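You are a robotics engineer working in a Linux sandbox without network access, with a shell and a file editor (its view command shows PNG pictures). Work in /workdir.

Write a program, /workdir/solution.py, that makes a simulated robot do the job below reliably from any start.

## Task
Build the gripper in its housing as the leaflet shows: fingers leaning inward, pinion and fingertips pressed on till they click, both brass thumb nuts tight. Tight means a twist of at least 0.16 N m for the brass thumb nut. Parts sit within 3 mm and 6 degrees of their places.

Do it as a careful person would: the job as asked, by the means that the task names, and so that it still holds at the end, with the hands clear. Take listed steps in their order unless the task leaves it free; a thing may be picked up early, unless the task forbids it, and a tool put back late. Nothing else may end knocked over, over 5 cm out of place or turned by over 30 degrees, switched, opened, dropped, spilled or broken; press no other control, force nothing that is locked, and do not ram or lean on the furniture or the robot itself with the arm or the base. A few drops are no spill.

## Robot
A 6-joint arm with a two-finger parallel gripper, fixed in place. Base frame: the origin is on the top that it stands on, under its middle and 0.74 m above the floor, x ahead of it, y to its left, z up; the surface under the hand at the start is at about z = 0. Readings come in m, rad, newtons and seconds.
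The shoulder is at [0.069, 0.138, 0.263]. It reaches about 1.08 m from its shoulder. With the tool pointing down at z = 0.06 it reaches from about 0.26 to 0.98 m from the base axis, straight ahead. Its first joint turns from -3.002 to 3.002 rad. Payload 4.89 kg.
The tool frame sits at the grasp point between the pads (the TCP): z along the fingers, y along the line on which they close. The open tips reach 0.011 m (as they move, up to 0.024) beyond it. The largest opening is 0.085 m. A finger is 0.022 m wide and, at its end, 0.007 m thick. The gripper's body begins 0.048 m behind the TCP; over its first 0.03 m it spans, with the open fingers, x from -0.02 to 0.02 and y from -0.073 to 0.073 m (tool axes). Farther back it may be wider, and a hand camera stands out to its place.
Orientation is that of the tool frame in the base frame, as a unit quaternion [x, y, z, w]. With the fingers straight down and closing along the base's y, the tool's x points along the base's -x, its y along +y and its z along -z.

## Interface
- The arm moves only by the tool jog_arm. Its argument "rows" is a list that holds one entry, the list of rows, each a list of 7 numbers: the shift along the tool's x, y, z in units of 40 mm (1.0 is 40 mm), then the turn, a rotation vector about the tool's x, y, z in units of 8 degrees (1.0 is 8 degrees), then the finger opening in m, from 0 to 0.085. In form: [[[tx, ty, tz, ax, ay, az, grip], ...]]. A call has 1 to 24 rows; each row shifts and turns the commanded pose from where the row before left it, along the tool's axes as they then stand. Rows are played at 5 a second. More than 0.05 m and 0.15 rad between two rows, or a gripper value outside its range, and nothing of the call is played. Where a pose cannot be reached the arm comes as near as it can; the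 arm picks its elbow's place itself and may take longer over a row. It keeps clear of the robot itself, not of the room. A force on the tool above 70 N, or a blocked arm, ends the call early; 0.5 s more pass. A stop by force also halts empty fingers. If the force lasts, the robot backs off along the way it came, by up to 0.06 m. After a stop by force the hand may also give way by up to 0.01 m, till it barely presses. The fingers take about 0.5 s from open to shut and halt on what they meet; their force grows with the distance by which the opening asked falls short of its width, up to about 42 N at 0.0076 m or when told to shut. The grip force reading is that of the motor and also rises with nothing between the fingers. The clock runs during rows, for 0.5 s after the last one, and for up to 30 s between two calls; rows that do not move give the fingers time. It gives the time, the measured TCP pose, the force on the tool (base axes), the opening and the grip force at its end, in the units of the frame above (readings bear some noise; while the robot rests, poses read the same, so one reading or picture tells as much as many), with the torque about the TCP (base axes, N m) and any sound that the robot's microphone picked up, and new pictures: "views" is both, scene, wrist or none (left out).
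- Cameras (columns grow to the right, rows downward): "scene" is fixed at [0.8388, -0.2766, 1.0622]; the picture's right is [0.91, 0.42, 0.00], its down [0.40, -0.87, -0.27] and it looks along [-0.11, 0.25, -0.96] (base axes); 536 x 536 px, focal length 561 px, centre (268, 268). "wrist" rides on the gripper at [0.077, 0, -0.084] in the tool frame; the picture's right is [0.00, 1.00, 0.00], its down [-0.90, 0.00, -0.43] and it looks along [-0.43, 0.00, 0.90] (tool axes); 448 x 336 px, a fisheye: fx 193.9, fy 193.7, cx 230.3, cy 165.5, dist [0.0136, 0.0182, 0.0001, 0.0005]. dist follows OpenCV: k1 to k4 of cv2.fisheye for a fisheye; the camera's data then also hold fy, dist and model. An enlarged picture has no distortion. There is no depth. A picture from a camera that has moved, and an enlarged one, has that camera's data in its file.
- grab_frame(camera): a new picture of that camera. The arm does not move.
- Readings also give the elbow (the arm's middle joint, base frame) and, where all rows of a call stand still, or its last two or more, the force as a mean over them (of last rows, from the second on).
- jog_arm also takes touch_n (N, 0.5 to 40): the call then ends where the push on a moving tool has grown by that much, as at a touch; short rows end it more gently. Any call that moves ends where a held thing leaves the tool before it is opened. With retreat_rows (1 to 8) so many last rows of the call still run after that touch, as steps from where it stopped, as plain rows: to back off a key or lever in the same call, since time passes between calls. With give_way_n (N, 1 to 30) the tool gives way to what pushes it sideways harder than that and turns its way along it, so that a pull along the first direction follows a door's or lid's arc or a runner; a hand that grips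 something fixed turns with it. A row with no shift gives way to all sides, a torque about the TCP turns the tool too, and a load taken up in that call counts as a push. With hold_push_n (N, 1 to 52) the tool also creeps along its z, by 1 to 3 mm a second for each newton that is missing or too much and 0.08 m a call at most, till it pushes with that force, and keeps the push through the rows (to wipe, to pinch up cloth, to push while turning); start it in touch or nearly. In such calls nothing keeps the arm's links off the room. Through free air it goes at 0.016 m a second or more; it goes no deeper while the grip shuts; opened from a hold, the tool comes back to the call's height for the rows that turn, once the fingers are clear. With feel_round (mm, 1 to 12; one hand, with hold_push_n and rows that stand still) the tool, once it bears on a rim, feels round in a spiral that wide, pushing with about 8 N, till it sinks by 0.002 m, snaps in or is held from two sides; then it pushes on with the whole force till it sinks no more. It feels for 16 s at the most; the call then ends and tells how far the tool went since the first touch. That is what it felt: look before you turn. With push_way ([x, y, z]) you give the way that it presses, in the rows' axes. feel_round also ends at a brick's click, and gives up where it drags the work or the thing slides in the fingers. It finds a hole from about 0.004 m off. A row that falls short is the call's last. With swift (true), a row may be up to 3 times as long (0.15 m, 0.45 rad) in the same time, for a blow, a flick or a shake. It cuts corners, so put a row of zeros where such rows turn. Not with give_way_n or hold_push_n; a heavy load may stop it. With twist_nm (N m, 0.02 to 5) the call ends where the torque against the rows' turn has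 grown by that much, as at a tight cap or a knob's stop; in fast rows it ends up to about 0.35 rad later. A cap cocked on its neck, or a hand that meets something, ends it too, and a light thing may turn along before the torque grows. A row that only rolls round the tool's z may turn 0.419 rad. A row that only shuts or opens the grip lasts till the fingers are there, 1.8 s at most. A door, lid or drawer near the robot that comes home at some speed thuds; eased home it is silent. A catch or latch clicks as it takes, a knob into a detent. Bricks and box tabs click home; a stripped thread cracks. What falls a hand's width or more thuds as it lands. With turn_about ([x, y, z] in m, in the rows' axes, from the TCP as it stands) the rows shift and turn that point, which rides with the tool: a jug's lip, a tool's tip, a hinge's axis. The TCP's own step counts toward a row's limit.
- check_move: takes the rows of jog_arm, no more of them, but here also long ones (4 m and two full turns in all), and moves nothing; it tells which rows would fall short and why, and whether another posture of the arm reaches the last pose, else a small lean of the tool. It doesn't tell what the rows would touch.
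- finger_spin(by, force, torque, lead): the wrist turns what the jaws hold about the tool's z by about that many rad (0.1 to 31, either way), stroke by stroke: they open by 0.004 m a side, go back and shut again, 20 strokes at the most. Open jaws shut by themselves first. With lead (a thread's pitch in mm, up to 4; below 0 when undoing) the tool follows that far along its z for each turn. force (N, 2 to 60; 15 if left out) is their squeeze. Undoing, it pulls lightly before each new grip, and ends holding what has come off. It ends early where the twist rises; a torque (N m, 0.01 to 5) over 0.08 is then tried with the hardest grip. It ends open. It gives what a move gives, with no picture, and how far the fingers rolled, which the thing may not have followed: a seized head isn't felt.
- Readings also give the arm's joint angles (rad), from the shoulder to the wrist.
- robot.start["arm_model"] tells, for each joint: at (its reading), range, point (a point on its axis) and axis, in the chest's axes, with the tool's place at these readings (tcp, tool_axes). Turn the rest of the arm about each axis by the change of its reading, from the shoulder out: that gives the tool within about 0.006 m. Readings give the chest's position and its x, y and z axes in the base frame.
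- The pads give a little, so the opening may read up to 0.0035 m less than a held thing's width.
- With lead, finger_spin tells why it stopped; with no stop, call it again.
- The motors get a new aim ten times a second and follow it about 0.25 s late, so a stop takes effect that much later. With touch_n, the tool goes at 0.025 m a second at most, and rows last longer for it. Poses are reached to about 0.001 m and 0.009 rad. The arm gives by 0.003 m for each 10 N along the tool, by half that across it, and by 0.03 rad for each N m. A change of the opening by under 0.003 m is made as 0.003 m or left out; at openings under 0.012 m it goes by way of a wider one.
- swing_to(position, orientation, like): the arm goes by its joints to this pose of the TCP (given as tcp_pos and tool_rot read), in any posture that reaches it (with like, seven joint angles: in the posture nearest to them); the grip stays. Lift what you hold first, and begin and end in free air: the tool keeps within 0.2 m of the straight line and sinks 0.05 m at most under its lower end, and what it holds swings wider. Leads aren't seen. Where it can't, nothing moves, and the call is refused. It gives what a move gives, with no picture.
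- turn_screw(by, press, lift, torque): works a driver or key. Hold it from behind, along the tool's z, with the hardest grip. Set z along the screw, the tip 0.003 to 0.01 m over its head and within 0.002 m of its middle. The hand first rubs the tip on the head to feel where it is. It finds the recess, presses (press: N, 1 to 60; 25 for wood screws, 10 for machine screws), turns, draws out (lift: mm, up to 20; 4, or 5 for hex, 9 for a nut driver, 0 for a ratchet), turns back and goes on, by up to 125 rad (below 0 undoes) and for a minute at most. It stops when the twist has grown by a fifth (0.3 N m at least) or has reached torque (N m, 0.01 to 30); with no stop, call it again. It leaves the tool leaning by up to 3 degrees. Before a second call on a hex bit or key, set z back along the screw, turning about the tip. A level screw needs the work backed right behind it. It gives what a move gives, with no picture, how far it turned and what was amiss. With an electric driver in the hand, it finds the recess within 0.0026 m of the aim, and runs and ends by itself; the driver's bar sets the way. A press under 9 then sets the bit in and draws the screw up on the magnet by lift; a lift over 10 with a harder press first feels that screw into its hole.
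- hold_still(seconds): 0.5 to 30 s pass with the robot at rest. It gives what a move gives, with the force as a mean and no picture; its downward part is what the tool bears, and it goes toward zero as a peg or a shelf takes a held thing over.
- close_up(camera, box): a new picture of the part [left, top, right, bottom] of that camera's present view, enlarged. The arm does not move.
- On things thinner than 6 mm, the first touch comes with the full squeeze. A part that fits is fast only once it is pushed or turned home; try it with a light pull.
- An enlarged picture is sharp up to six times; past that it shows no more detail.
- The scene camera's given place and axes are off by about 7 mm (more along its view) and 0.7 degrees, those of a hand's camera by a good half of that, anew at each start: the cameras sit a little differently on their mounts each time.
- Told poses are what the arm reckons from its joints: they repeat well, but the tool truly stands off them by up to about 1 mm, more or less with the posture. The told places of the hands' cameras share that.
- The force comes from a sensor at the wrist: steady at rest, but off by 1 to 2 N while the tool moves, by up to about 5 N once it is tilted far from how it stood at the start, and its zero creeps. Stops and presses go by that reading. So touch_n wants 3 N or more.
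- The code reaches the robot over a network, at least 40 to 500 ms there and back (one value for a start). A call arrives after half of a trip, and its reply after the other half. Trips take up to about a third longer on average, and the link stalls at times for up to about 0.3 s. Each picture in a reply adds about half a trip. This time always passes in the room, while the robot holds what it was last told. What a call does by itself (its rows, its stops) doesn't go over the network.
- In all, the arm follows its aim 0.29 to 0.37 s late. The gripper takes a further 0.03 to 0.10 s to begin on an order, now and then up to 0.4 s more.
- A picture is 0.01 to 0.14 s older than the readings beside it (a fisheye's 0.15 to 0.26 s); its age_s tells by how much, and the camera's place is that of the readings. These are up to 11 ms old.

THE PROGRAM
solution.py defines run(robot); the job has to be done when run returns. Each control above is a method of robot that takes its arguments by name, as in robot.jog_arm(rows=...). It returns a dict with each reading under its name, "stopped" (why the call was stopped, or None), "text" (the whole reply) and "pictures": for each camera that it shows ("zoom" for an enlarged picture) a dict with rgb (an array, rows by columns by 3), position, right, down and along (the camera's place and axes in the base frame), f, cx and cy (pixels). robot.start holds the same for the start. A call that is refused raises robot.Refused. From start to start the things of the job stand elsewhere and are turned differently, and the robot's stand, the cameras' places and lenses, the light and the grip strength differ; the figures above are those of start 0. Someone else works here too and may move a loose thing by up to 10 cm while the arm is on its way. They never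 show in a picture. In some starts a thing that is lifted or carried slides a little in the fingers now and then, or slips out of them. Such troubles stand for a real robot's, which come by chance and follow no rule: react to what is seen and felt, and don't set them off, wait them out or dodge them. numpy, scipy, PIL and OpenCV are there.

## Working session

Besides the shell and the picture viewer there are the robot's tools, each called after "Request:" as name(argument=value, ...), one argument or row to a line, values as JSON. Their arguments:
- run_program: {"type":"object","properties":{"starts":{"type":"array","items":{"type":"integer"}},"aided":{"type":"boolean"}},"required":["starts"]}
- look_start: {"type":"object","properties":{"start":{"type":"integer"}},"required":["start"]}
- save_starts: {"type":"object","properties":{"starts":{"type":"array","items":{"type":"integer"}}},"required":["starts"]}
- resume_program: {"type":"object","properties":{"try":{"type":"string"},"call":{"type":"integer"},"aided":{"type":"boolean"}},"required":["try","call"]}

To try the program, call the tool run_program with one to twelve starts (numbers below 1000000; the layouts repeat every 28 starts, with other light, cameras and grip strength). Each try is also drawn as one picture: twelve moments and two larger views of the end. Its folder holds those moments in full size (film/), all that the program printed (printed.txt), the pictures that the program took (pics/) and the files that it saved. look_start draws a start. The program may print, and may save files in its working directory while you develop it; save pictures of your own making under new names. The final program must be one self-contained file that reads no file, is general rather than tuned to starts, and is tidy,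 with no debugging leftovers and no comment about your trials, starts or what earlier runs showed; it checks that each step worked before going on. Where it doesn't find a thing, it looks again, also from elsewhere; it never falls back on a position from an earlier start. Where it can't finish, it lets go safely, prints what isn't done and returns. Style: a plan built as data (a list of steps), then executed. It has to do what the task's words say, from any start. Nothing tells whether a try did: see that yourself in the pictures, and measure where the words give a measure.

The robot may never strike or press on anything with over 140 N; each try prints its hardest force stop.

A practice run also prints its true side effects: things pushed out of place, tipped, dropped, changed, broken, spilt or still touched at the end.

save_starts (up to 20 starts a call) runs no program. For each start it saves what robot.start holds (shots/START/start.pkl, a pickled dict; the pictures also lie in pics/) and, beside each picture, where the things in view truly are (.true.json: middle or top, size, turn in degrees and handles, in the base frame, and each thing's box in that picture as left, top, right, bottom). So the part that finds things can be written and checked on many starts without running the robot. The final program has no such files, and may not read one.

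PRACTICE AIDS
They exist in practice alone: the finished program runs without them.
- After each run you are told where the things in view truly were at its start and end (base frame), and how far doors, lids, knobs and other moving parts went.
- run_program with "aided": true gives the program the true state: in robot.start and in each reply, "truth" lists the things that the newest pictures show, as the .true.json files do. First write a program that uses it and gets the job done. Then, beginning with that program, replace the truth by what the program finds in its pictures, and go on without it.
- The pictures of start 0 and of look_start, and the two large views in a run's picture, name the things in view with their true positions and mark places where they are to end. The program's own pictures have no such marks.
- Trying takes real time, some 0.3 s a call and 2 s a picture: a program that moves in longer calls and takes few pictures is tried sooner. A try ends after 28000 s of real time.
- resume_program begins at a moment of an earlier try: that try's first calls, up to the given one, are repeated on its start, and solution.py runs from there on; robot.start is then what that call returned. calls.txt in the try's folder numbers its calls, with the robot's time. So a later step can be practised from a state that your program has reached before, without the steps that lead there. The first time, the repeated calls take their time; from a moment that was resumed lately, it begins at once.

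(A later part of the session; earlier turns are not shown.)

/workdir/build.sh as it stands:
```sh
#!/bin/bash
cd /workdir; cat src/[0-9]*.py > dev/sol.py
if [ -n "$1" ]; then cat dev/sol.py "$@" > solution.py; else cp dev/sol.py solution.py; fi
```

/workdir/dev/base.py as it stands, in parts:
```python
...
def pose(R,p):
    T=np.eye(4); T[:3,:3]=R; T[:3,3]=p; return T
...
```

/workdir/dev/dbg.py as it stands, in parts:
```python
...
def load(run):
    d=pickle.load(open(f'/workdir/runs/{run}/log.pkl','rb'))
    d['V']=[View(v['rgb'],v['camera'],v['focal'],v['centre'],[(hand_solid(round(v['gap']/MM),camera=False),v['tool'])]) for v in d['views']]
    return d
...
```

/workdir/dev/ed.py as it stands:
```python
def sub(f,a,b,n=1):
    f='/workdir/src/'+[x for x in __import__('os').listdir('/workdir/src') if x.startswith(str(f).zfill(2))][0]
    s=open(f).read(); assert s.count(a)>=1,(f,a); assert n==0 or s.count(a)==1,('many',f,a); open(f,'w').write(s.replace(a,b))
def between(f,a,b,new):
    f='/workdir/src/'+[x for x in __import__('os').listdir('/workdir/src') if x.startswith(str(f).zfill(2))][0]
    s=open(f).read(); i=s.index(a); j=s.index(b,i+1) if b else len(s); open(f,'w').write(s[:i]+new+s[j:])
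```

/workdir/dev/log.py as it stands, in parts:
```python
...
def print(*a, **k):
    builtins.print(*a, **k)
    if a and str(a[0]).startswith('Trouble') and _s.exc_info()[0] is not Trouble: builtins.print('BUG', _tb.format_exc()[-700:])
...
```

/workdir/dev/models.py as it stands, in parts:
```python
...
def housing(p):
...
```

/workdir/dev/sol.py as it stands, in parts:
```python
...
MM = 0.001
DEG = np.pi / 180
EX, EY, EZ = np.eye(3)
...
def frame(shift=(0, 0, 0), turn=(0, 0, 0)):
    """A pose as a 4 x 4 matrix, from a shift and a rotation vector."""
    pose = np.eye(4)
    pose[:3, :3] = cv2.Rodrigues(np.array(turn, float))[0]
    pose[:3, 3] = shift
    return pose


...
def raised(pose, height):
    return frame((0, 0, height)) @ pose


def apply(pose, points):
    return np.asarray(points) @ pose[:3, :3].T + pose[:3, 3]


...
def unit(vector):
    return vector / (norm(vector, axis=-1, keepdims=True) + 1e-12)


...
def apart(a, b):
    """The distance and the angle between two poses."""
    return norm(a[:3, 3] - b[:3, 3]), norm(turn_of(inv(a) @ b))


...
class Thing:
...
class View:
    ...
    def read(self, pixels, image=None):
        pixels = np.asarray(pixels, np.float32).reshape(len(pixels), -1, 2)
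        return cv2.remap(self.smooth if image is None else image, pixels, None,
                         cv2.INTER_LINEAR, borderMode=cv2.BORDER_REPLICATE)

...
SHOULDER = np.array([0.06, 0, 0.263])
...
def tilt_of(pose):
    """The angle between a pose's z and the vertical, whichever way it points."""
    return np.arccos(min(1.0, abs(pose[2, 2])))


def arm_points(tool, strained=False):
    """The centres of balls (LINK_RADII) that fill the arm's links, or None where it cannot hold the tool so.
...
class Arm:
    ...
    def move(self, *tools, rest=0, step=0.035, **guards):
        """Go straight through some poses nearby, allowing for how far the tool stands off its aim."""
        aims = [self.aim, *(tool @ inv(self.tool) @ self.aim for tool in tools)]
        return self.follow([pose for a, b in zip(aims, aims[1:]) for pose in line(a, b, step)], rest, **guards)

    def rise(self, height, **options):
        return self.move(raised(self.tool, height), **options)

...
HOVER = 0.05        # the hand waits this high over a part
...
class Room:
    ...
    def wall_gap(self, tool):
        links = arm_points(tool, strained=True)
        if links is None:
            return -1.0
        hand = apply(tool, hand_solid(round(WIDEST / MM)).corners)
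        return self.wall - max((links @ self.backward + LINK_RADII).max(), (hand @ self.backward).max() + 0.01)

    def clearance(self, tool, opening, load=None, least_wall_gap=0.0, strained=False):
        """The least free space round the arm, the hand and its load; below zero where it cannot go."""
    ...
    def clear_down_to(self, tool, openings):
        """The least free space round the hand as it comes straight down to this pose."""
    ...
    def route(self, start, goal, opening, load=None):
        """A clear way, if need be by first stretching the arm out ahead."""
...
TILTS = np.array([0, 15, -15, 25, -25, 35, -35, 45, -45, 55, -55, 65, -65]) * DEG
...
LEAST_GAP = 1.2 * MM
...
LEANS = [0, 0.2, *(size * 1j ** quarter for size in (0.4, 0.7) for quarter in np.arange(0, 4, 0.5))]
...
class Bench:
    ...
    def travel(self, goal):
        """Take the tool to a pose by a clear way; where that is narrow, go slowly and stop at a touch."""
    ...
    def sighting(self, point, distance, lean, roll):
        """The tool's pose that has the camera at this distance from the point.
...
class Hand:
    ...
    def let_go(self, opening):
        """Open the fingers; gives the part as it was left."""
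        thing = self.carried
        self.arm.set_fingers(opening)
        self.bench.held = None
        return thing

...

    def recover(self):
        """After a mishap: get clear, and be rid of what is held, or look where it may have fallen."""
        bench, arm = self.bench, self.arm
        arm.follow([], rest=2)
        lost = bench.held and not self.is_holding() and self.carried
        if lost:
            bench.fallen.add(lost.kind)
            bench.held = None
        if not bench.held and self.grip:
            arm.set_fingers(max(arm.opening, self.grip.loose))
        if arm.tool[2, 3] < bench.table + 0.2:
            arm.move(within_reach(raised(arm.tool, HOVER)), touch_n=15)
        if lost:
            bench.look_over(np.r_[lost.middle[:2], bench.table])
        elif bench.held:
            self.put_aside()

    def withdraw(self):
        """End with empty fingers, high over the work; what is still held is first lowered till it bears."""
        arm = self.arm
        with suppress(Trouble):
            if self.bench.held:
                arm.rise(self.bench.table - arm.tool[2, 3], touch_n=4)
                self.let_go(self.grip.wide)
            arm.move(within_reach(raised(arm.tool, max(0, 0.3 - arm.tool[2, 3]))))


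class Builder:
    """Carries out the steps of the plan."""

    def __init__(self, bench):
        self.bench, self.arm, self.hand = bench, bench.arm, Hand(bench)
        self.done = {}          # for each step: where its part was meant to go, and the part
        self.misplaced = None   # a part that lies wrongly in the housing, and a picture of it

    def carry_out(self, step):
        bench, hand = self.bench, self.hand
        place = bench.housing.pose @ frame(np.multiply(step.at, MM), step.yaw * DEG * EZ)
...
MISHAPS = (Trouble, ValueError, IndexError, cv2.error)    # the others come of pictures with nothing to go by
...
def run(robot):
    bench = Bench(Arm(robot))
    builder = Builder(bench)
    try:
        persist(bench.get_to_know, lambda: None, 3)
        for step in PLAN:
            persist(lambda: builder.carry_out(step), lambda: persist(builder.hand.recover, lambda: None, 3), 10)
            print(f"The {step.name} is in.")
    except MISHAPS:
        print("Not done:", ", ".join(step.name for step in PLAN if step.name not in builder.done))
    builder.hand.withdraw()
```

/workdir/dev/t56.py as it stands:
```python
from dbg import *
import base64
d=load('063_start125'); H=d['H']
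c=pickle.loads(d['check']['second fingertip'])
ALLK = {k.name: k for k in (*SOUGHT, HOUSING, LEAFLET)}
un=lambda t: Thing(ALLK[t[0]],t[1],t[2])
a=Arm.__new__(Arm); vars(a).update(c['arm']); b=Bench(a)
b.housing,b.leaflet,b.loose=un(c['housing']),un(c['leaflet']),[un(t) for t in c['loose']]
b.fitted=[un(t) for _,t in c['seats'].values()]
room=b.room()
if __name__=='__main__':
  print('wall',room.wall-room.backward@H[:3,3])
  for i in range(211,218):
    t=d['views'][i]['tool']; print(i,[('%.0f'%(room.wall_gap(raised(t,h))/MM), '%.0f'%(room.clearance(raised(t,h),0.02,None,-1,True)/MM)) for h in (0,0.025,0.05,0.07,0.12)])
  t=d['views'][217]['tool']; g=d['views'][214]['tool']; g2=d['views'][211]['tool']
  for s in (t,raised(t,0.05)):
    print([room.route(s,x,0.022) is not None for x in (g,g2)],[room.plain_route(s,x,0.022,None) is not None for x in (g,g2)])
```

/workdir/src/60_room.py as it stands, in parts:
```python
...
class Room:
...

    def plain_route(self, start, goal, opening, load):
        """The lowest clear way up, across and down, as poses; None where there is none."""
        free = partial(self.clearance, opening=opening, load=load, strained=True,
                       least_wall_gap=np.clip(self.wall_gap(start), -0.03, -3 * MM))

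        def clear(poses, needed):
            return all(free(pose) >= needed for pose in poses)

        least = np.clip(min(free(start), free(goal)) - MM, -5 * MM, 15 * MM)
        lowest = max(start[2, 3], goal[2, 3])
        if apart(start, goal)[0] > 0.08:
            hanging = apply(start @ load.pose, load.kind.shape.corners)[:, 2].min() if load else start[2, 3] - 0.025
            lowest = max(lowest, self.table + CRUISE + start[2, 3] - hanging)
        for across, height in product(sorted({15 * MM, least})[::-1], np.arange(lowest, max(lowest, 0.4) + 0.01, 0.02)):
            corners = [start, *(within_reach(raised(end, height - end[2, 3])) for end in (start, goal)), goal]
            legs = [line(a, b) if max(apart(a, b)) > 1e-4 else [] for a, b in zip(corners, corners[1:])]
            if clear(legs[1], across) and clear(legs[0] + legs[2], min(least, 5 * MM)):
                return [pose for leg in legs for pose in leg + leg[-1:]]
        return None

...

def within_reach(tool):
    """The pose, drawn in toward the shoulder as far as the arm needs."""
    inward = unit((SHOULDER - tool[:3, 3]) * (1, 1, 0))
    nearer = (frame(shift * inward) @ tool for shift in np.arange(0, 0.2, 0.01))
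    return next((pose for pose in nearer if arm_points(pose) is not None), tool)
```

View /tmp/m.png

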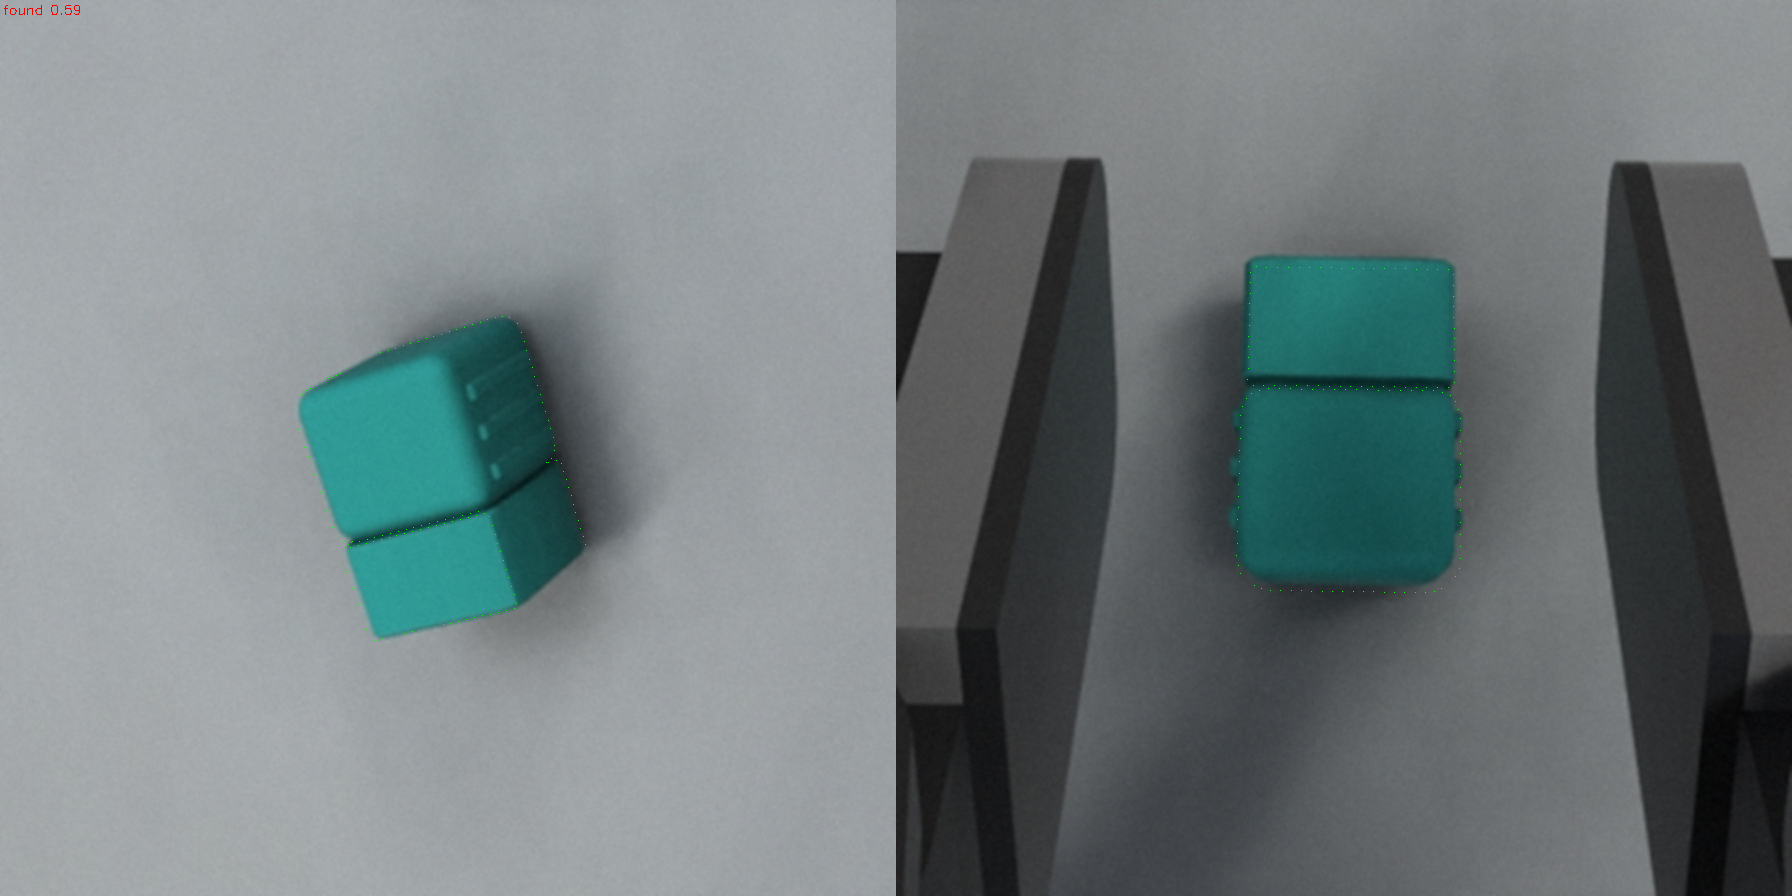

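```bash
cd /workdir/dev && cat > t58.py <<'EOF'
# routes between random look / grip poses and the pose over the housing
from dbg import *
import t56
HL=pickle.load(open('HL28.pkl','rb')); part=int(sys.argv[1]); rng=np.random.default_rng(part); T0=time.time()
b=t56.b; a=b.arm; H0=b.housing.pose.copy(); fitted=[(t.kind,inv(H0)@t.pose) for t in b.fitted]; b.loose=[]
n=bad=0; slow=0
while time.time()-T0<float(sys.argv[2]):
    s=rng.integers(28); H,L=HL[s]; b.housing.pose=H; b.leaflet.pose=L; b.fitted=[Thing(k,H@p) for k,p in fitted]; room=b.room()
    def pick():
        while True:
            p=apply(H,(rng.uniform(-0.45,0.4),rng.uniform(-0.33,0.25),0))
            if rng.random()<0.6:
                t=b.sighting(p,rng.choice([0.2,0.27,0.37]),LEANS[rng.integers(len(LEANS))],rng.uniform(-2.8,2.8))
                if room.clearance(t,0.03)>0.015: return t
            else:
                t=frame(p+0.03*EZ,rng.uniform(0,7)*EZ)@frame(turn=(np.pi+rng.choice(TILTS))*EY)
                if room.clear_down_to(t,[0.03])>LEAST_GAP: return raised(t,HOVER)
    top=b.sighting(apply(H,(0,0,0.085)),0.25,0,0)
    x,y=pick(),pick()
    for name,(u,v) in dict(to=(x,top),back=(top,x),any=(x,y)).items():
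        t0=time.time(); r=room.route(u,v,0.03); n+=1; slow=max(slow,time.time()-t0)
        if r is None:
            bad+=1
            if bad<25: print(s,name,*[(apply(inv(H),t[:3,3]).round(2),'r%.2f'%norm((t[:3,3]-SHOULDER)[:2]),'tilt %.0f wall %.0f'%(tilt_of(t)/DEG,room.wall_gap(t)/MM)) for t in (u,v)],flush=True)
print('routes',n,'failed',bad,'slowest %.1f'%slow)
EOF
(timeout 300 python t58.py 0 120 > /tmp/o0 & timeout 300 python t58.py 1 120 > /tmp/o1; wait); cat /tmp/o0 /tmp/o1
```

```text
3 any (array([-0.37, -0.32,  0.22]), 'r0.55', 'tilt 40 wall 141') (array([-0.31,  0.19,  0.12]), 'r0.39', 'tilt 11 wall 36')
13 any (array([-0.03,  0.09,  0.26]), 'r0.64', 'tilt 23 wall 19') (array([-0.38,  0.02,  0.1 ]), 'r0.31', 'tilt 23 wall 94')
12 any (array([-0.37, -0.09,  0.07]), 'r0.39', 'tilt 40 wall 50') (array([0.17, 0.06, 0.29]), 'r0.86', 'tilt 0 wall 25')
12 to (array([-0.38,  0.11,  0.08]), 'r0.31', 'tilt 45 wall 96') (array([ 0.02, -0.01,  0.25]), 'r0.73', 'tilt 0 wall 31')
12 back (array([ 0.02, -0.01,  0.25]), 'r0.73', 'tilt 0 wall 31') (array([-0.38,  0.11,  0.08]), 'r0.31', 'tilt 45 wall 96')
routes 4890 failed 5 slowest 2.2
13 to (array([-0.29,  0.21,  0.12]), 'r0.39', 'tilt 23 wall 32') (array([ 0.02, -0.01,  0.25]), 'r0.71', 'tilt 0 wall 29')
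13 back (array([ 0.02, -0.01,  0.25]), 'r0.71', 'tilt 0 wall 29') (array([-0.29,  0.21,  0.12]), 'r0.39', 'tilt 23 wall 32')
23 to (array([-0.27,  0.  ,  0.08]), 'r0.40', 'tilt 0 wall 43') (array([ 0.02, -0.01,  0.25]), 'r0.68', 'tilt 0 wall 16')
23 back (array([ 0.02, -0.01,  0.25]), 'r0.68', 'tilt 0 wall 16') (array([-0.27,  0.  ,  0.08]), 'r0.40', 'tilt 0 wall 43')
13 to (array([-0.33,  0.03,  0.11]), 'r0.36', 'tilt 23 wall 87') (array([ 0.02, -0.01,  0.25]), 'r0.71', 'tilt 0 wall 29')
13 back (array([ 0.02, -0.01,  0.25]), 'r0.71', 'tilt 0 wall 29') (array([-0.33,  0.03,  0.11]), 'r0.36', 'tilt 23 wall 87')
23 any (array([-0.31, -0.31,  0.22]), 'r0.57', 'tilt 40 wall 146') (array([-0.4 ,  0.21,  0.08]), 'r0.25', 'tilt 25 wall 16')
13 to (array([-0.35, -0.1 ,  0.12]), 'r0.40', 'tilt 11 wall 93') (array([ 0.02, -0.01,  0.25]), 'r0.71', 'tilt 0 wall 29')
13 back (array([ 0.02, -0.01,  0.25]), 'r0.71', 'tilt 0 wall 29') (array([-0.35, -0.1 ,  0.12]), 'r0.40', 'tilt 11 wall 93')
12 any (array([-0.35, -0.03,  0.07]), 'r0.37', 'tilt 40 wall 36') (array([-0.49, -0.16,  0.1 ]), 'r0.35', 'tilt 23 wall 176')
routes 4437 failed 10 slowest 2.4
```

```bash
cd /workdir/dev && cat > /tmp/e1.py <<'EOF'
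from ed import *
sub(60,"""            corners = [start, *(within_reach(raised(end, height - end[2, 3])) for end in (start, goal)), goal]
""","""            corners = [start, self.over(start, height), self.over(goal, height), goal]
""")
sub(60,"""    def plain_route(self""","""    def over(self, tool, height):
        \"\"\"The tool's pose at another height, drawn in or out as far as the arm's reach and the wall need.\"\"\"
        tool, outward = raised(tool, height - tool[2, 3]), unit((tool[:3, 3] - SHOULDER) * (1, 1, 0))
        poses = (frame(shift * outward) @ tool for shift in sorted(np.arange(-0.2, 0.3, 0.01), key=abs))
        return next((pose for pose in poses if arm_points(pose) is not None and self.wall_gap(pose) > -MM), tool)

    def plain_route(self""")
between(60,"\n\ndef within_reach","","\n\n")
sub(80,"""        if arm.tool[2, 3] < bench.table + 0.2:
            arm.move(within_reach(raised(arm.tool, HOVER)), touch_n=15)
        if lost:""","""        self.back_off()
        if lost:""")
sub(80,"""    def recover(self):""","""    def back_off(self):
        \"\"\"Lift the hand a little, if it is down among the things.\"\"\"
        bench, arm = self.bench, self.arm
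        lifted = bench.room().over(arm.tool, arm.tool[2, 3] + HOVER)
        if arm.tool[2, 3] < bench.table + 0.2 and apart(lifted, arm.tool)[0] < 1.2 * HOVER:
            arm.move(lifted, touch_n=15)

    def recover(self):""")
between(80,"    def withdraw(self):","\n\nclass Builder",'''    def withdraw(self):
        """End with empty fingers, high over the work; what is still held is first lowered till it bears."""
        bench, arm = self.bench, self.arm
        if bench.held:
            arm.rise(bench.table - arm.tool[2, 3], touch_n=4)
            self.let_go(self.grip.wide)
        self.back_off()
        bench.travel(bench.room().over(arm.tool, max(arm.tool[2, 3], 0.3)))
''')
sub(90,"""    builder.hand.withdraw()
""","""    if bench.housing:
        with suppress(*MISHAPS):
            builder.hand.withdraw()
""")
EOF
python -c "exec(open('/tmp/e1.py').read())" && cd .. && ./build.sh dev/log.py && python dev/lint.py; grep -n within_reach src/*; tail -5 src/60_room.py | cat -A | tail -4; cd dev; python t56.py | tail -2; (timeout 400 python t58.py 0 150 > /tmp/o0 & timeout 400 python t58.py 1 150 > /tmp/o1; wait); cat /tmp/o0 /tmp/o1
```

```text
stored only set()
unknown attr set()
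long [] lines 2274
                return first + second$
        return None$
$
$
[True, True] [True, True]
[True, True] [True, True]
routes 6192 failed 0 slowest 2.8
13 to (array([-0.29,  0.21,  0.12]), 'r0.39', 'tilt 23 wall 32') (array([ 0.02, -0.01,  0.25]), 'r0.71', 'tilt 0 wall 29')
13 back (array([ 0.02, -0.01,  0.25]), 'r0.71', 'tilt 0 wall 29') (array([-0.29,  0.21,  0.12]), 'r0.39', 'tilt 23 wall 32')
23 any (array([-0.31, -0.31,  0.22]), 'r0.57', 'tilt 40 wall 146') (array([-0.4 ,  0.21,  0.08]), 'r0.25', 'tilt 25 wall 16')
routes 5724 failed 3 slowest 4.8
```

```bash
cd /workdir; for s in 120 124; do grep -B14 -A10 "pressed False" runs/063_start$s/full.txt | cut -c1-190; echo; done
```

```text
The servo is in.
== pinion call 81 t 169.2 cpu 50
   inspect pinion q 0.77 -> 0.83 [ 588. -118.    4.] up 1.00 pic 41
   took w39 tilt 0 [-0.65 -0.12  0.28 -0.    0.   -0.11] q 0.80 gap 39.2 pic 43
   SLID [-0.95 -0.02 -0.79 -0.    0.    0.02] q 0.68 gap 39.2 pic 44
   lined [ 0.02 -0.24  9.08  0.17  0.33  0.17] seen [-0.12 -0.29 -0.09] pic 50
   #103 jog_arm {'touch_n': 4} | stopped in row 7: the force on the tool changed by as much as was asked | {} z 94.0 F [0.3, -0.9, 0.2] gap 39.2
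   entered [ 0.36 -1.19 -0.17 -0.16  0.01 -0.31]
   #104 jog_arm {'hold_push_n': 10} | None | {'mean force': [-1.99, -1.33, 9.05]} z 93.8 F [-1.5, -1.6, 10.1] gap 39.2
   #105 jog_arm {'hold_push_n': 14} | None | {'mean force': [-2.37, -1.78, 13.37]} z 93.8 F [-2.8, -1.9, 14.8] gap 39.2
   #106 jog_arm {'hold_push_n': 18} | None | {'mean force': [-3.25, -1.51, 16.42]} z 92.8 F [-3.3, -1.1, 17.3] gap 39.2
   #107 jog_arm {'hold_push_n': 22} | None | {'mean force': [-4.29, -1.27, 18.04]} z 90.4 F [-5.4, -1.2, 18.4] gap 39.2
   #108 jog_arm {'hold_push_n': 25} | None | {'mean force': [-7.84, -1.12, 23.28]} z 90.3 F [-8.1, -1.6, 24.2] gap 39.2
   #109 jog_arm {'hold_push_n': 2} | None | {'mean force': [-1.0, -1.47, 7.1]} z 90.5 F [1.0, -1.6, 2.7] gap 39.2
   pressed False [ 0.36 -0.24 -3.67]
   measured [-0.81  0.41  1.55 -0.1  -0.09 -0.21] q 0.87 pic 54
   #118 jog_arm {'touch_n': 4} | stopped in row 8: the force on the tool changed by as much as was asked | {} z 104.3 F [0.3, 0.1, 0.1] gap 0.0
   #119 jog_arm {'hold_push_n': 15} | None | {'mean force': [-3.38, 0.06, 13.59]} z 103.9 F [-2.8, -0.9, 15.4] gap 0.0
   #120 jog_arm {'hold_push_n': 25} | None | {'mean force': [-7.45, -0.2, 21.83], 'heard': 'snap'} z 102.8 F [-8.2, 0.1, 23.3] gap 0.0
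   #121 jog_arm {'hold_push_n': 2} | None | {'mean force': [-2.23, -0.16, 6.79]} z 103.0 F [-0.8, -0.1, 2.5] gap 0.0
   measured [-0.5   0.65  0.42 -0.11 -0.06 -0.16] q 0.87 pic 58
The pinion is in.
== first rack call 127 t 251.4 cpu 72
   inspect rack q 0.68 -> 0.68 [ 874. -153.   16.] up 1.00 pic 60
   took w12 tilt 0 [-0.23  0.13 -0.02 -0.    0.   -0.11] q 0.82 gap 12.0 pic 62

   measured [ 0.    0.23 -0.07 -0.15 -0.35 -0.1 ] q 0.72 pic 42
The servo is in.
== pinion call 89 t 198.5 cpu 68
   inspect pinion q 0.74 -> 0.84 [ 523. -171.    4.] up 1.00 pic 44
   took w39 tilt 0 [-0.05  0.04  0.31 -0.   -0.01  0.08] q 0.87 gap 39.2 pic 46
   lined [ 0.09  0.25  9.1  -0.12  0.22 -0.28] seen [-0.37  0.17 -0.22] pic 50
   #106 jog_arm {'touch_n': 4} | stopped in row 6: the force on the tool changed by as much as was asked | {} z 96.4 F [0.0, -0.1, 1.3] gap 39.2
   entered [-0.03  0.36  2.06  0.49  0.08  0.15]
   #107 jog_arm {'hold_push_n': 10} | None | {'mean force': [-1.67, 0.48, 7.87]} z 96.1 F [-1.8, 0.6, 9.1] gap 39.2
   #108 jog_arm {'hold_push_n': 14} | None | {'mean force': [-3.01, 0.97, 12.22]} z 95.9 F [-2.8, 0.9, 12.8] gap 39.2
   #109 jog_arm {'hold_push_n': 18} | None | {'mean force': [-2.48, 0.07, 14.54]} z 93.9 F [-1.4, 0.1, 14.6] gap 39.2
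   #110 jog_arm {'hold_push_n': 22} | None | {'mean force': [-1.72, 0.22, 15.94]} z 89.7 F [-2.5, 0.4, 17.7] gap 39.2
   #111 jog_arm {'hold_push_n': 25} | None | {'mean force': [-4.79, 0.97, 23.42]} z 89.6 F [-5.8, 1.0, 25.6] gap 39.2
   #112 jog_arm {'hold_push_n': 2} | None | {'mean force': [0.01, -0.37, 7.74]} z 89.8 F [0.7, -0.8, 3.1] gap 39.2
   pressed False [ 0.27  0.74 -4.53]
   measured [ 0.43  0.65  1.42 -0.24 -0.02  0.24] q 0.87 pic 54
   #121 jog_arm {'touch_n': 4} | stopped in row 8: the force on the tool changed by as much as was asked | {} z 103.7 F [0.2, -0.5, 1.4] gap 0.0
   #122 jog_arm {'hold_push_n': 15} | None | {'mean force': [-3.41, 0.41, 12.0]} z 103.4 F [-4.3, 0.9, 14.9] gap 0.0
   #123 jog_arm {'hold_push_n': 25} | None | {'mean force': [-6.66, 0.86, 21.51], 'heard': 'snap'} z 102.1 F [-7.8, 1.6, 24.0] gap 0.0
   #124 jog_arm {'hold_push_n': 2} | None | {'mean force': [-2.2, 0.57, 7.46]} z 102.3 F [-0.9, 0.2, 3.3] gap 0.0
   measured [ 0.48  0.72  1.2  -0.24 -0.01  0.28] q 0.87 pic 58
The pinion is in.
== first rack call 130 t 267.5 cpu 82
   inspect rack q 0.77 -> 0.77 [847. -22.  16.] up 1.00 pic 60
   SLID [ 5.21 -0.04  7.21  0.   13.53 -0.03] q 0.66 gap 12.1 pic 62
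```

Request:
run_program(
  starts=[125],
)

```text
start 125: the program ran to its end; ended at 1239 s after 456 calls; force stops 0; side effects: none; picture: runs/064_start125/film.png
truly, at the start (base frame, m): servo middle [0.227, -0.516, 0.022], turned -122.0 degrees; toothed rack middle [0.431, -0.684, 0.016], turned -46.0 degrees; gripper finger middle [0.278, -0.581, 0.032], turned -123.0 degrees; toothed rack middle [0.562, -0.784, 0.016], turned 115.0 degrees; gripper finger middle [0.433, -0.415, 0.032], turned -126.0 degrees; cover plate middle [0.725, -0.673, 0.009], turned -84.0 degrees; pinion middle [0.295, -0.471, 0.005], turned -112.0 degrees; fingertip middle [0.374, -0.614, 0.008], turned 153.0 degrees; fingertip middle [0.49, -0.461, 0.008], turned -155.0 degrees; brass thumb nut middle [0.51, -0.64, 0.007], turned 154.0 degrees; brass thumb nut middle [0.577, -0.641, 0.007], turned 121.0 degrees
truly, at the end (base frame, m): servo middle [0.46, -0.559, 0.054], turned -44.0 degrees; toothed rack middle [0.432, -0.546, 0.086], turned -45.0 degrees; gripper finger middle [0.418, -0.518, 0.11], turned -45.0 degrees; toothed rack middle [0.473, -0.559, 0.086], turned 135.0 degrees; gripper finger middle [0.487, -0.587, 0.11], turned 136.0 degrees; cover plate middle [0.453, -0.552, 0.089], turned -45.0 degrees; fingertip middle [0.422, -0.522, 0.146], turned 135.0 degrees; fingertip middle [0.483, -0.583, 0.145], turned 135.0 degrees; brass thumb nut middle [0.42, -0.584, 0.091], turned 107.0 degrees; brass thumb nut middle [0.485, -0.519, 0.091], turned 99.0 degrees; leaflet middle [0.608, -0.343, 0.133], turned -38.0 degrees; roller middle [0.643, -0.87, 0.008], turned -45.0 degrees; roller middle [0.692, -0.854, 0.008], turned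 -45.0 degrees; roller middle [0.675, -0.902, 0.008], turned -45.0 degrees
   SLID [ 0.    0.03 -2.68 -0.    0.25  0.02] q 0.81 gap 39.1 pic 42
   SLID [-1.17  0.04  1.14  0.   -3.79 -0.03] q 0.73 gap 10.1 pic 67
   SLID [-3.74  0.01  5.65 -0.    2.34  0.03] q 0.94 gap 18.4 pic 153
   SLID [-2.48  0.07  2.65 -0.   -0.62 -0.05] q 0.66 gap 28.3 pic 171
Trouble: the arm stopped on its way: stopped in row 9: the held thing left the tool; the commanded pose is now the measured one.
 done 11
```

```bash
cd /workdir && grep -l "leant\|blocked\|hardest" runs/*/full.txt; grep -h "leant\|blocked\|hardest" runs/0[4-6]*/full.txt | cut -c1-260; echo; cat runs/0[5-6]*/full.txt | grep -o "| {.*} z" | grep -o "'[a-z][a-zA-Z ,0-9]*':" | sed 's/[0-9]\+/N/g' | sort | uniq -c | sort -rn; echo; cat runs/0[5-6]*/full.txt | grep "^   #" | cut -d'|' -f2 | sed 's/[0-9.]\+/N/g' | sort | uniq -c | sort -rn; cat runs/0[5-6]*/full.txt | grep "^Trouble\|OFF" | sed 's/[0-9.]\+/N/g' | cut -c1-120 | sort | uniq -c | sort -rn
```

```text
runs/023_start21/full.txt
runs/052_start80/full.txt
runs/063_start125/full.txt
   #64 jog_arm {'touch_n': 12} | stopped in row 4: the arm was blocked (forearm on something outside) | {'mean force': [-0.99, -0.06, -0.28], 'the forearm leant on something, up to 77 N': '', 'hardest press of base, trunk or arm so far': '77 N', 'stops so far'
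Trouble: the arm stopped on its way: stopped in row 4: the arm was blocked (forearm on something outside); the commanded pose is now the measured one.
   #72 jog_arm {'touch_n': 3} | stopped in row 6: the force on the tool changed by as much as was asked | {'hardest press of base, trunk or arm so far': '77 N', 'stops so far': 1} z 30.5 F [-0.2, -0.9, 1.2] gap 20.0
   #91 jog_arm {'touch_n': 3} | stopped in row 7: the force on the tool changed by as much as was asked | {'hardest press of base, trunk or arm so far': '77 N', 'stops so far': 1} z 40.7 F [-0.3, -0.7, 0.8] gap 20.4
   #109 jog_arm {'touch_n': 4} | stopped in row 11: the force on the tool changed by as much as was asked | {'hardest press of base, trunk or arm so far': '77 N', 'stops so far': 1} z 80.3 F [0.6, -0.4, 0.7] gap 40.0
   #134 jog_arm {'touch_n': 4} | stopped in row 7: the force on the tool changed by as much as was asked | {'hardest press of base, trunk or arm so far': '77 N', 'stops so far': 1} z 97.7 F [1.3, -0.3, 1.3] gap 39.3
   #135 jog_arm {'hold_push_n': 10} | None | {'mean force': [-1.07, -0.1, 8.47], 'hardest press of base, trunk or arm so far': '77 N', 'stops so far': 1} z 97.4 F [-1.4, 0.0, 10.9] gap 39.3
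   #136 jog_arm {'hold_push_n': 14} | None | {'mean force': [-2.57, -0.02, 12.86], 'hardest press of base, trunk or arm so far': '77 N', 'stops so far': 1} z 97.4 F [-2.6, -0.1, 13.6] gap 39.3
   #137 jog_arm {'hold_push_n': 18} | None | {'mean force': [-4.31, -0.04, 16.9], 'hardest press of base, trunk or arm so far': '77 N', 'stops so far': 1} z 97.2 F [-4.5, 0.2, 17.5] gap 39.3
   #138 jog_arm {'hold_push_n': 22} | None | {'mean force': [-4.98, 0.53, 19.39], 'heard': 'snap', 'hardest press of base, trunk or arm so far': '77 N', 'stops so far': 1} z 96.5 F [-5.3, -0.5, 19.9] gap 39.3
   #139 jog_arm {'hold_push_n': 2} | None | {'mean force': [-0.64, -0.46, 5.97], 'hardest press of base, trunk or arm so far': '77 N', 'stops so far': 1} z 96.6 F [0.8, -0.9, 0.7] gap 39.3
   #171 jog_arm {'touch_n': 4} | stopped in row 3: the force on the tool changed by as much as was asked | {'hardest press of base, trunk or arm so far': '77 N', 'stops so far': 1} z 117.8 F [1.7, -0.5, 0.7] gap 12.0
   #174 jog_arm {'touch_n': 4} | stopped in row 3: the force on the tool changed by as much as was asked | {'hardest press of base, trunk or arm so far': '77 N', 'stops so far': 1} z 117.8 F [1.1, -0.7, 0.8] gap 12.0
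   #177 jog_arm {'touch_n': 4} | stopped in row 4: the force on the tool changed by as much as was asked | {'hardest press of base, trunk or arm so far': '77 N', 'stops so far': 1} z 117.8 F [1.0, 0.0, 0.9] gap 12.0
   #180 jog_arm {'touch_n': 4} | stopped in row 3: the force on the tool changed by as much as was asked | {'hardest press of base, trunk or arm so far': '77 N', 'stops so far': 1} z 117.9 F [0.8, -0.2, 0.4] gap 12.0
   #193 jog_arm {'touch_n': 4} | stopped in row 9: the force on the tool changed by as much as was asked | {'hardest press of base, trunk or arm so far': '77 N', 'stops so far': 1} z 107.7 F [1.2, -0.4, 1.3] gap 12.0
   #223 jog_arm {'touch_n': 4} | stopped in row 8: the force on the tool changed by as much as was asked | {'hardest press of base, trunk or arm so far': '77 N', 'stops so far': 1} z 107.6 F [0.8, 0.1, 1.3] gap 12.0
   #259 jog_arm {'touch_n': 3} | stopped in row 7: the force on the tool changed by as much as was asked | {'hardest press of base, trunk or arm so far': '77 N', 'stops so far': 1} z 31.9 F [0.7, -0.2, 0.5] gap 26.0
   #277 jog_arm {'touch_n': 4} | stopped in row 10: the force on the tool changed by as much as was asked | {'hardest press of base, trunk or arm so far': '77 N', 'stops so far': 1} z 113.2 F [0.8, -0.1, 1.3] gap 16.0
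   #299 jog_arm {'touch_n': 3} | stopped in row 7: the force on the tool changed by as much as was asked | {'hardest press of base, trunk or arm so far': '77 N', 'stops so far': 1} z 28.3 F [-0.1, -0.1, 2.1] gap 20.8
   #319 jog_arm {'touch_n': 4} | stopped in row 5: the force on the tool changed by as much as was asked | {'hardest press of base, trunk or arm so far': '77 N', 'stops so far': 1} z 119.5 F [0.8, 0.1, 0.8] gap 20.8
   #320 finger_spin {'by': 31, 'force': 20, 'torque': 0.25, 'lead': 1.0} | None | {'mean force': [0.96, -0.26, 0.33], 'hardest press of base, trunk or arm so far': '77 N', 'stops so far': 1, 'fingers rolled': 18.326, 'strokes': 7} z 117.0 F [1.1, -0.4, 0.4] ga
   #321 finger_spin {'by': np.float64(29.94499261349472), 'force': 20, 'torque': 0.25, 'lead': 1.0} | None | {'mean force': [0.54, 0.12, 0.01], 'hardest press of base, trunk or arm so far': '77 N', 'stops so far': 1, 'fingers rolled': 15.708, 'strokes': 6} z 1
   #322 finger_spin {'by': np.float64(14.236992613494726), 'force': 20, 'torque': 0.25, 'lead': 1.0} | the twist at the wrist rose to the torque asked for | {'mean force': [0.76, 0.11, -0.09], 'hardest press of base, trunk or arm so far': '77 N', 'stops so far
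   #345 jog_arm {'touch_n': 4} | stopped in row 4: the force on the tool changed by as much as was asked | {'hardest press of base, trunk or arm so far': '77 N', 'stops so far': 1} z 120.1 F [1.0, -0.1, 0.6] gap 20.8
   #346 finger_spin {'by': 31, 'force': 20, 'torque': 0.25, 'lead': 1.0} | None | {'mean force': [0.65, -0.53, 0.22], 'hardest press of base, trunk or arm so far': '77 N', 'stops so far': 1, 'fingers rolled': 18.151, 'strokes': 7} z 116.2 F [0.7, -0.6, 0.1] ga
   #348 finger_spin {'by': 31, 'force': 20, 'torque': 0.25, 'lead': 1.0} | None | {'mean force': [0.78, -0.68, 0.08], 'hardest press of base, trunk or arm so far': '77 N', 'stops so far': 1, 'fingers rolled': 15.708, 'strokes': 6} z 113.5 F [0.4, -0.8, 0.0] ga
   #350 finger_spin {'by': np.float64(16.038084595307005), 'force': 20, 'torque': 0.25, 'lead': 1.0} | the twist at the wrist rose to the torque asked for | {'mean force': [0.87, -0.17, -0.45], 'hardest press of base, trunk or arm so far': '77 N', 'stops so fa
   #367 jog_arm {} | stopped in row 9: the held thing left the tool | {'heard': 'thud', 'hardest press of base, trunk or arm so far': '77 N', 'stops so far': 1} z 182.7 F [0.8, -1.0, 0.2] gap 14.0
   #389 jog_arm {'touch_n': 3} | stopped in row 7: the force on the tool changed by as much as was asked | {'hardest press of base, trunk or arm so far': '77 N', 'stops so far': 1} z 60.6 F [-0.8, 0.8, 1.6] gap 18.9
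   #409 jog_arm {'touch_n': 4} | stopped in row 16: the force on the tool changed by as much as was asked | {'hardest press of base, trunk or arm so far': '77 N', 'stops so far': 1} z 140.4 F [0.7, -0.3, 0.7] gap 19.2
   #435 jog_arm {'touch_n': 4} | stopped in row 16: the force on the tool changed by as much as was asked | {'hardest press of base, trunk or arm so far': '77 N', 'stops so far': 1} z 140.0 F [0.5, -0.5, 0.9] gap 18.9
   #475 jog_arm {'touch_n': 3} | stopped in row 7: the force on the tool changed by as much as was asked | {'hardest press of base, trunk or arm so far': '77 N', 'stops so far': 1} z 27.6 F [0.7, 0.3, 1.3] gap 22.0
   #492 jog_arm {'touch_n': 3} | stopped in row 7: the force on the tool changed by as much as was asked | {'hardest press of base, trunk or arm so far': '77 N', 'stops so far': 1} z 28.6 F [-0.6, 0.7, 1.8] gap 18.5
   #512 jog_arm {'touch_n': 4} | stopped in row 6: the force on the tool changed by as much as was asked | {'hardest press of base, trunk or arm so far': '77 N', 'stops so far': 1} z 173.8 F [0.4, -0.1, 1.3] gap 18.9
   #513 jog_arm {'hold_push_n': 12} | None | {'mean force': [1.12, 0.36, 6.93], 'hardest press of base, trunk or arm so far': '77 N', 'stops so far': 1} z 171.9 F [0.9, 0.1, 7.8] gap 18.9
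   #514 jog_arm {'hold_push_n': 2} | None | {'mean force': [0.89, 0.22, 4.06], 'hardest press of base, trunk or arm so far': '77 N', 'stops so far': 1} z 171.8 F [0.6, -0.1, 3.0] gap 18.9
   #515 jog_arm {'hold_push_n': 10} | None | {'mean force': [1.12, 0.43, 7.71], 'hardest press of base, trunk or arm so far': '77 N', 'stops so far': 1} z 171.1 F [1.8, 0.5, 9.8] gap 18.9
   #516 jog_arm {'hold_push_n': 14} | None | {'mean force': [1.08, 0.38, 9.14], 'heard': 'snap', 'hardest press of base, trunk or arm so far': '77 N', 'stops so far': 1} z 167.7 F [1.0, 0.1, 6.5] gap 18.9
   #517 jog_arm {'hold_push_n': 2} | None | {'mean force': [1.14, -0.03, 3.62], 'hardest press of base, trunk or arm so far': '77 N', 'stops so far': 1} z 167.7 F [1.3, -0.4, 2.7] gap 18.9
   #541 jog_arm {'touch_n': 3} | stopped in row 6: the force on the tool changed by as much as was asked | {'hardest press of base, trunk or arm so far': '77 N', 'stops so far': 1} z 29.9 F [-0.6, 0.9, 1.4] gap 18.5
   #562 jog_arm {'touch_n': 4} | stopped in row 6: the force on the tool changed by as much as was asked | {'hardest press of base, trunk or arm so far': '77 N', 'stops so far': 1} z 174.9 F [0.6, 0.0, 1.6] gap 18.9
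   #563 jog_arm {'hold_push_n': 12} | None | {'mean force': [-0.12, -0.18, 7.29], 'hardest press of base, trunk or arm so far': '77 N', 'stops so far': 1} z 173.1 F [-0.5, -0.4, 8.9] gap 18.9
   #564 jog_arm {'hold_push_n': 2} | None | {'mean force': [0.44, 0.0, 3.9], 'hardest press of base, trunk or arm so far': '77 N', 'stops so far': 1} z 173.6 F [0.6, -0.4, 1.2] gap 18.9
   #565 jog_arm {'hold_push_n': 10} | None | {'mean force': [0.13, -0.34, 7.73], 'hardest press of base, trunk or arm so far': '77 N', 'stops so far': 1} z 172.8 F [0.0, -0.1, 9.8] gap 18.9
   #566 jog_arm {'hold_push_n': 14} | None | {'mean force': [-0.04, -0.48, 9.21], 'heard': 'snap', 'hardest press of base, trunk or arm so far': '77 N', 'stops so far': 1} z 168.6 F [0.2, -0.7, 6.6] gap 18.9
   #567 jog_arm {'hold_push_n': 2} | None | {'mean force': [1.02, 0.2, 3.7], 'hardest press of base, trunk or arm so far': '77 N', 'stops so far': 1} z 168.6 F [1.0, 0.0, 3.5] gap 18.9
   #531 jog_arm {} | stopped in row 3: the arm was blocked (upper arm on something outside) | {'the upper arm leant on something, up to 111 N': '', 'hardest press of base, trunk or arm so far': '111 N', 'stops so far': 1} z 249.6 F [1.5, 0.6, -0.2] gap 21.7

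    625 'mean force':
    163 'strokes':
    163 'fingers rolled':
     88 'heard':
     47 'stops so far':
     47 'hardest press of base, trunk or arm so far':
     15 'the tool went since the first touch':
      1 'the upper arm leant on something, up to N N':
      1 'the forearm leant on something, up to N N':

    557  None 
    503  stopped in row N: the force on the tool changed by as much as was asked 
     54  the twist at the wrist rose to the torque asked for 
     15  stopped in row N: the held thing left the tool 
     12  stopped in row N: it sank and bears again, or is held from two sides 
      1  stopped in row N: the arm was blocked (upper arm on something outside) 
      1  stopped in row N: the arm was blocked (forearm on something outside) 
     19 Trouble: there is no clear way for the armN
     11 Trouble: the arm stopped on its way: stopped in row N: the held thing left the tool; the commanded pose is now the measu
      5 Trouble: the hand cannot get at the rackN
      3 Trouble: the fingers did not close on the cover plate as they shouldN
      2 Trouble: the rack is not where it wasN
      2 Trouble: the pictures of the housing do not agreeN
      2 Trouble: the fingertip did not come upN
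      2 Trouble: the fingers did not close on the pinion as they shouldN
      1 Trouble: the thumb nut is not where it wasN
      1 Trouble: the second rack does not go inN
      1 Trouble: the rack did not come upN
      1 Trouble: the first rack does not lie well in the fingersN
      1 Trouble: the cover plate did not come upN
      1 Trouble: the arm stopped on its way: stopped in row N: the arm was blocked (forearm on something outside); the commanded
      1    OFF it fell short N mm N deg N N {} at [N N N] call N
      1    OFF None N mm N deg N N {} at [N N N] call N
      1    OFF None N mm N deg N N {} at [ N -N  N] call N
```

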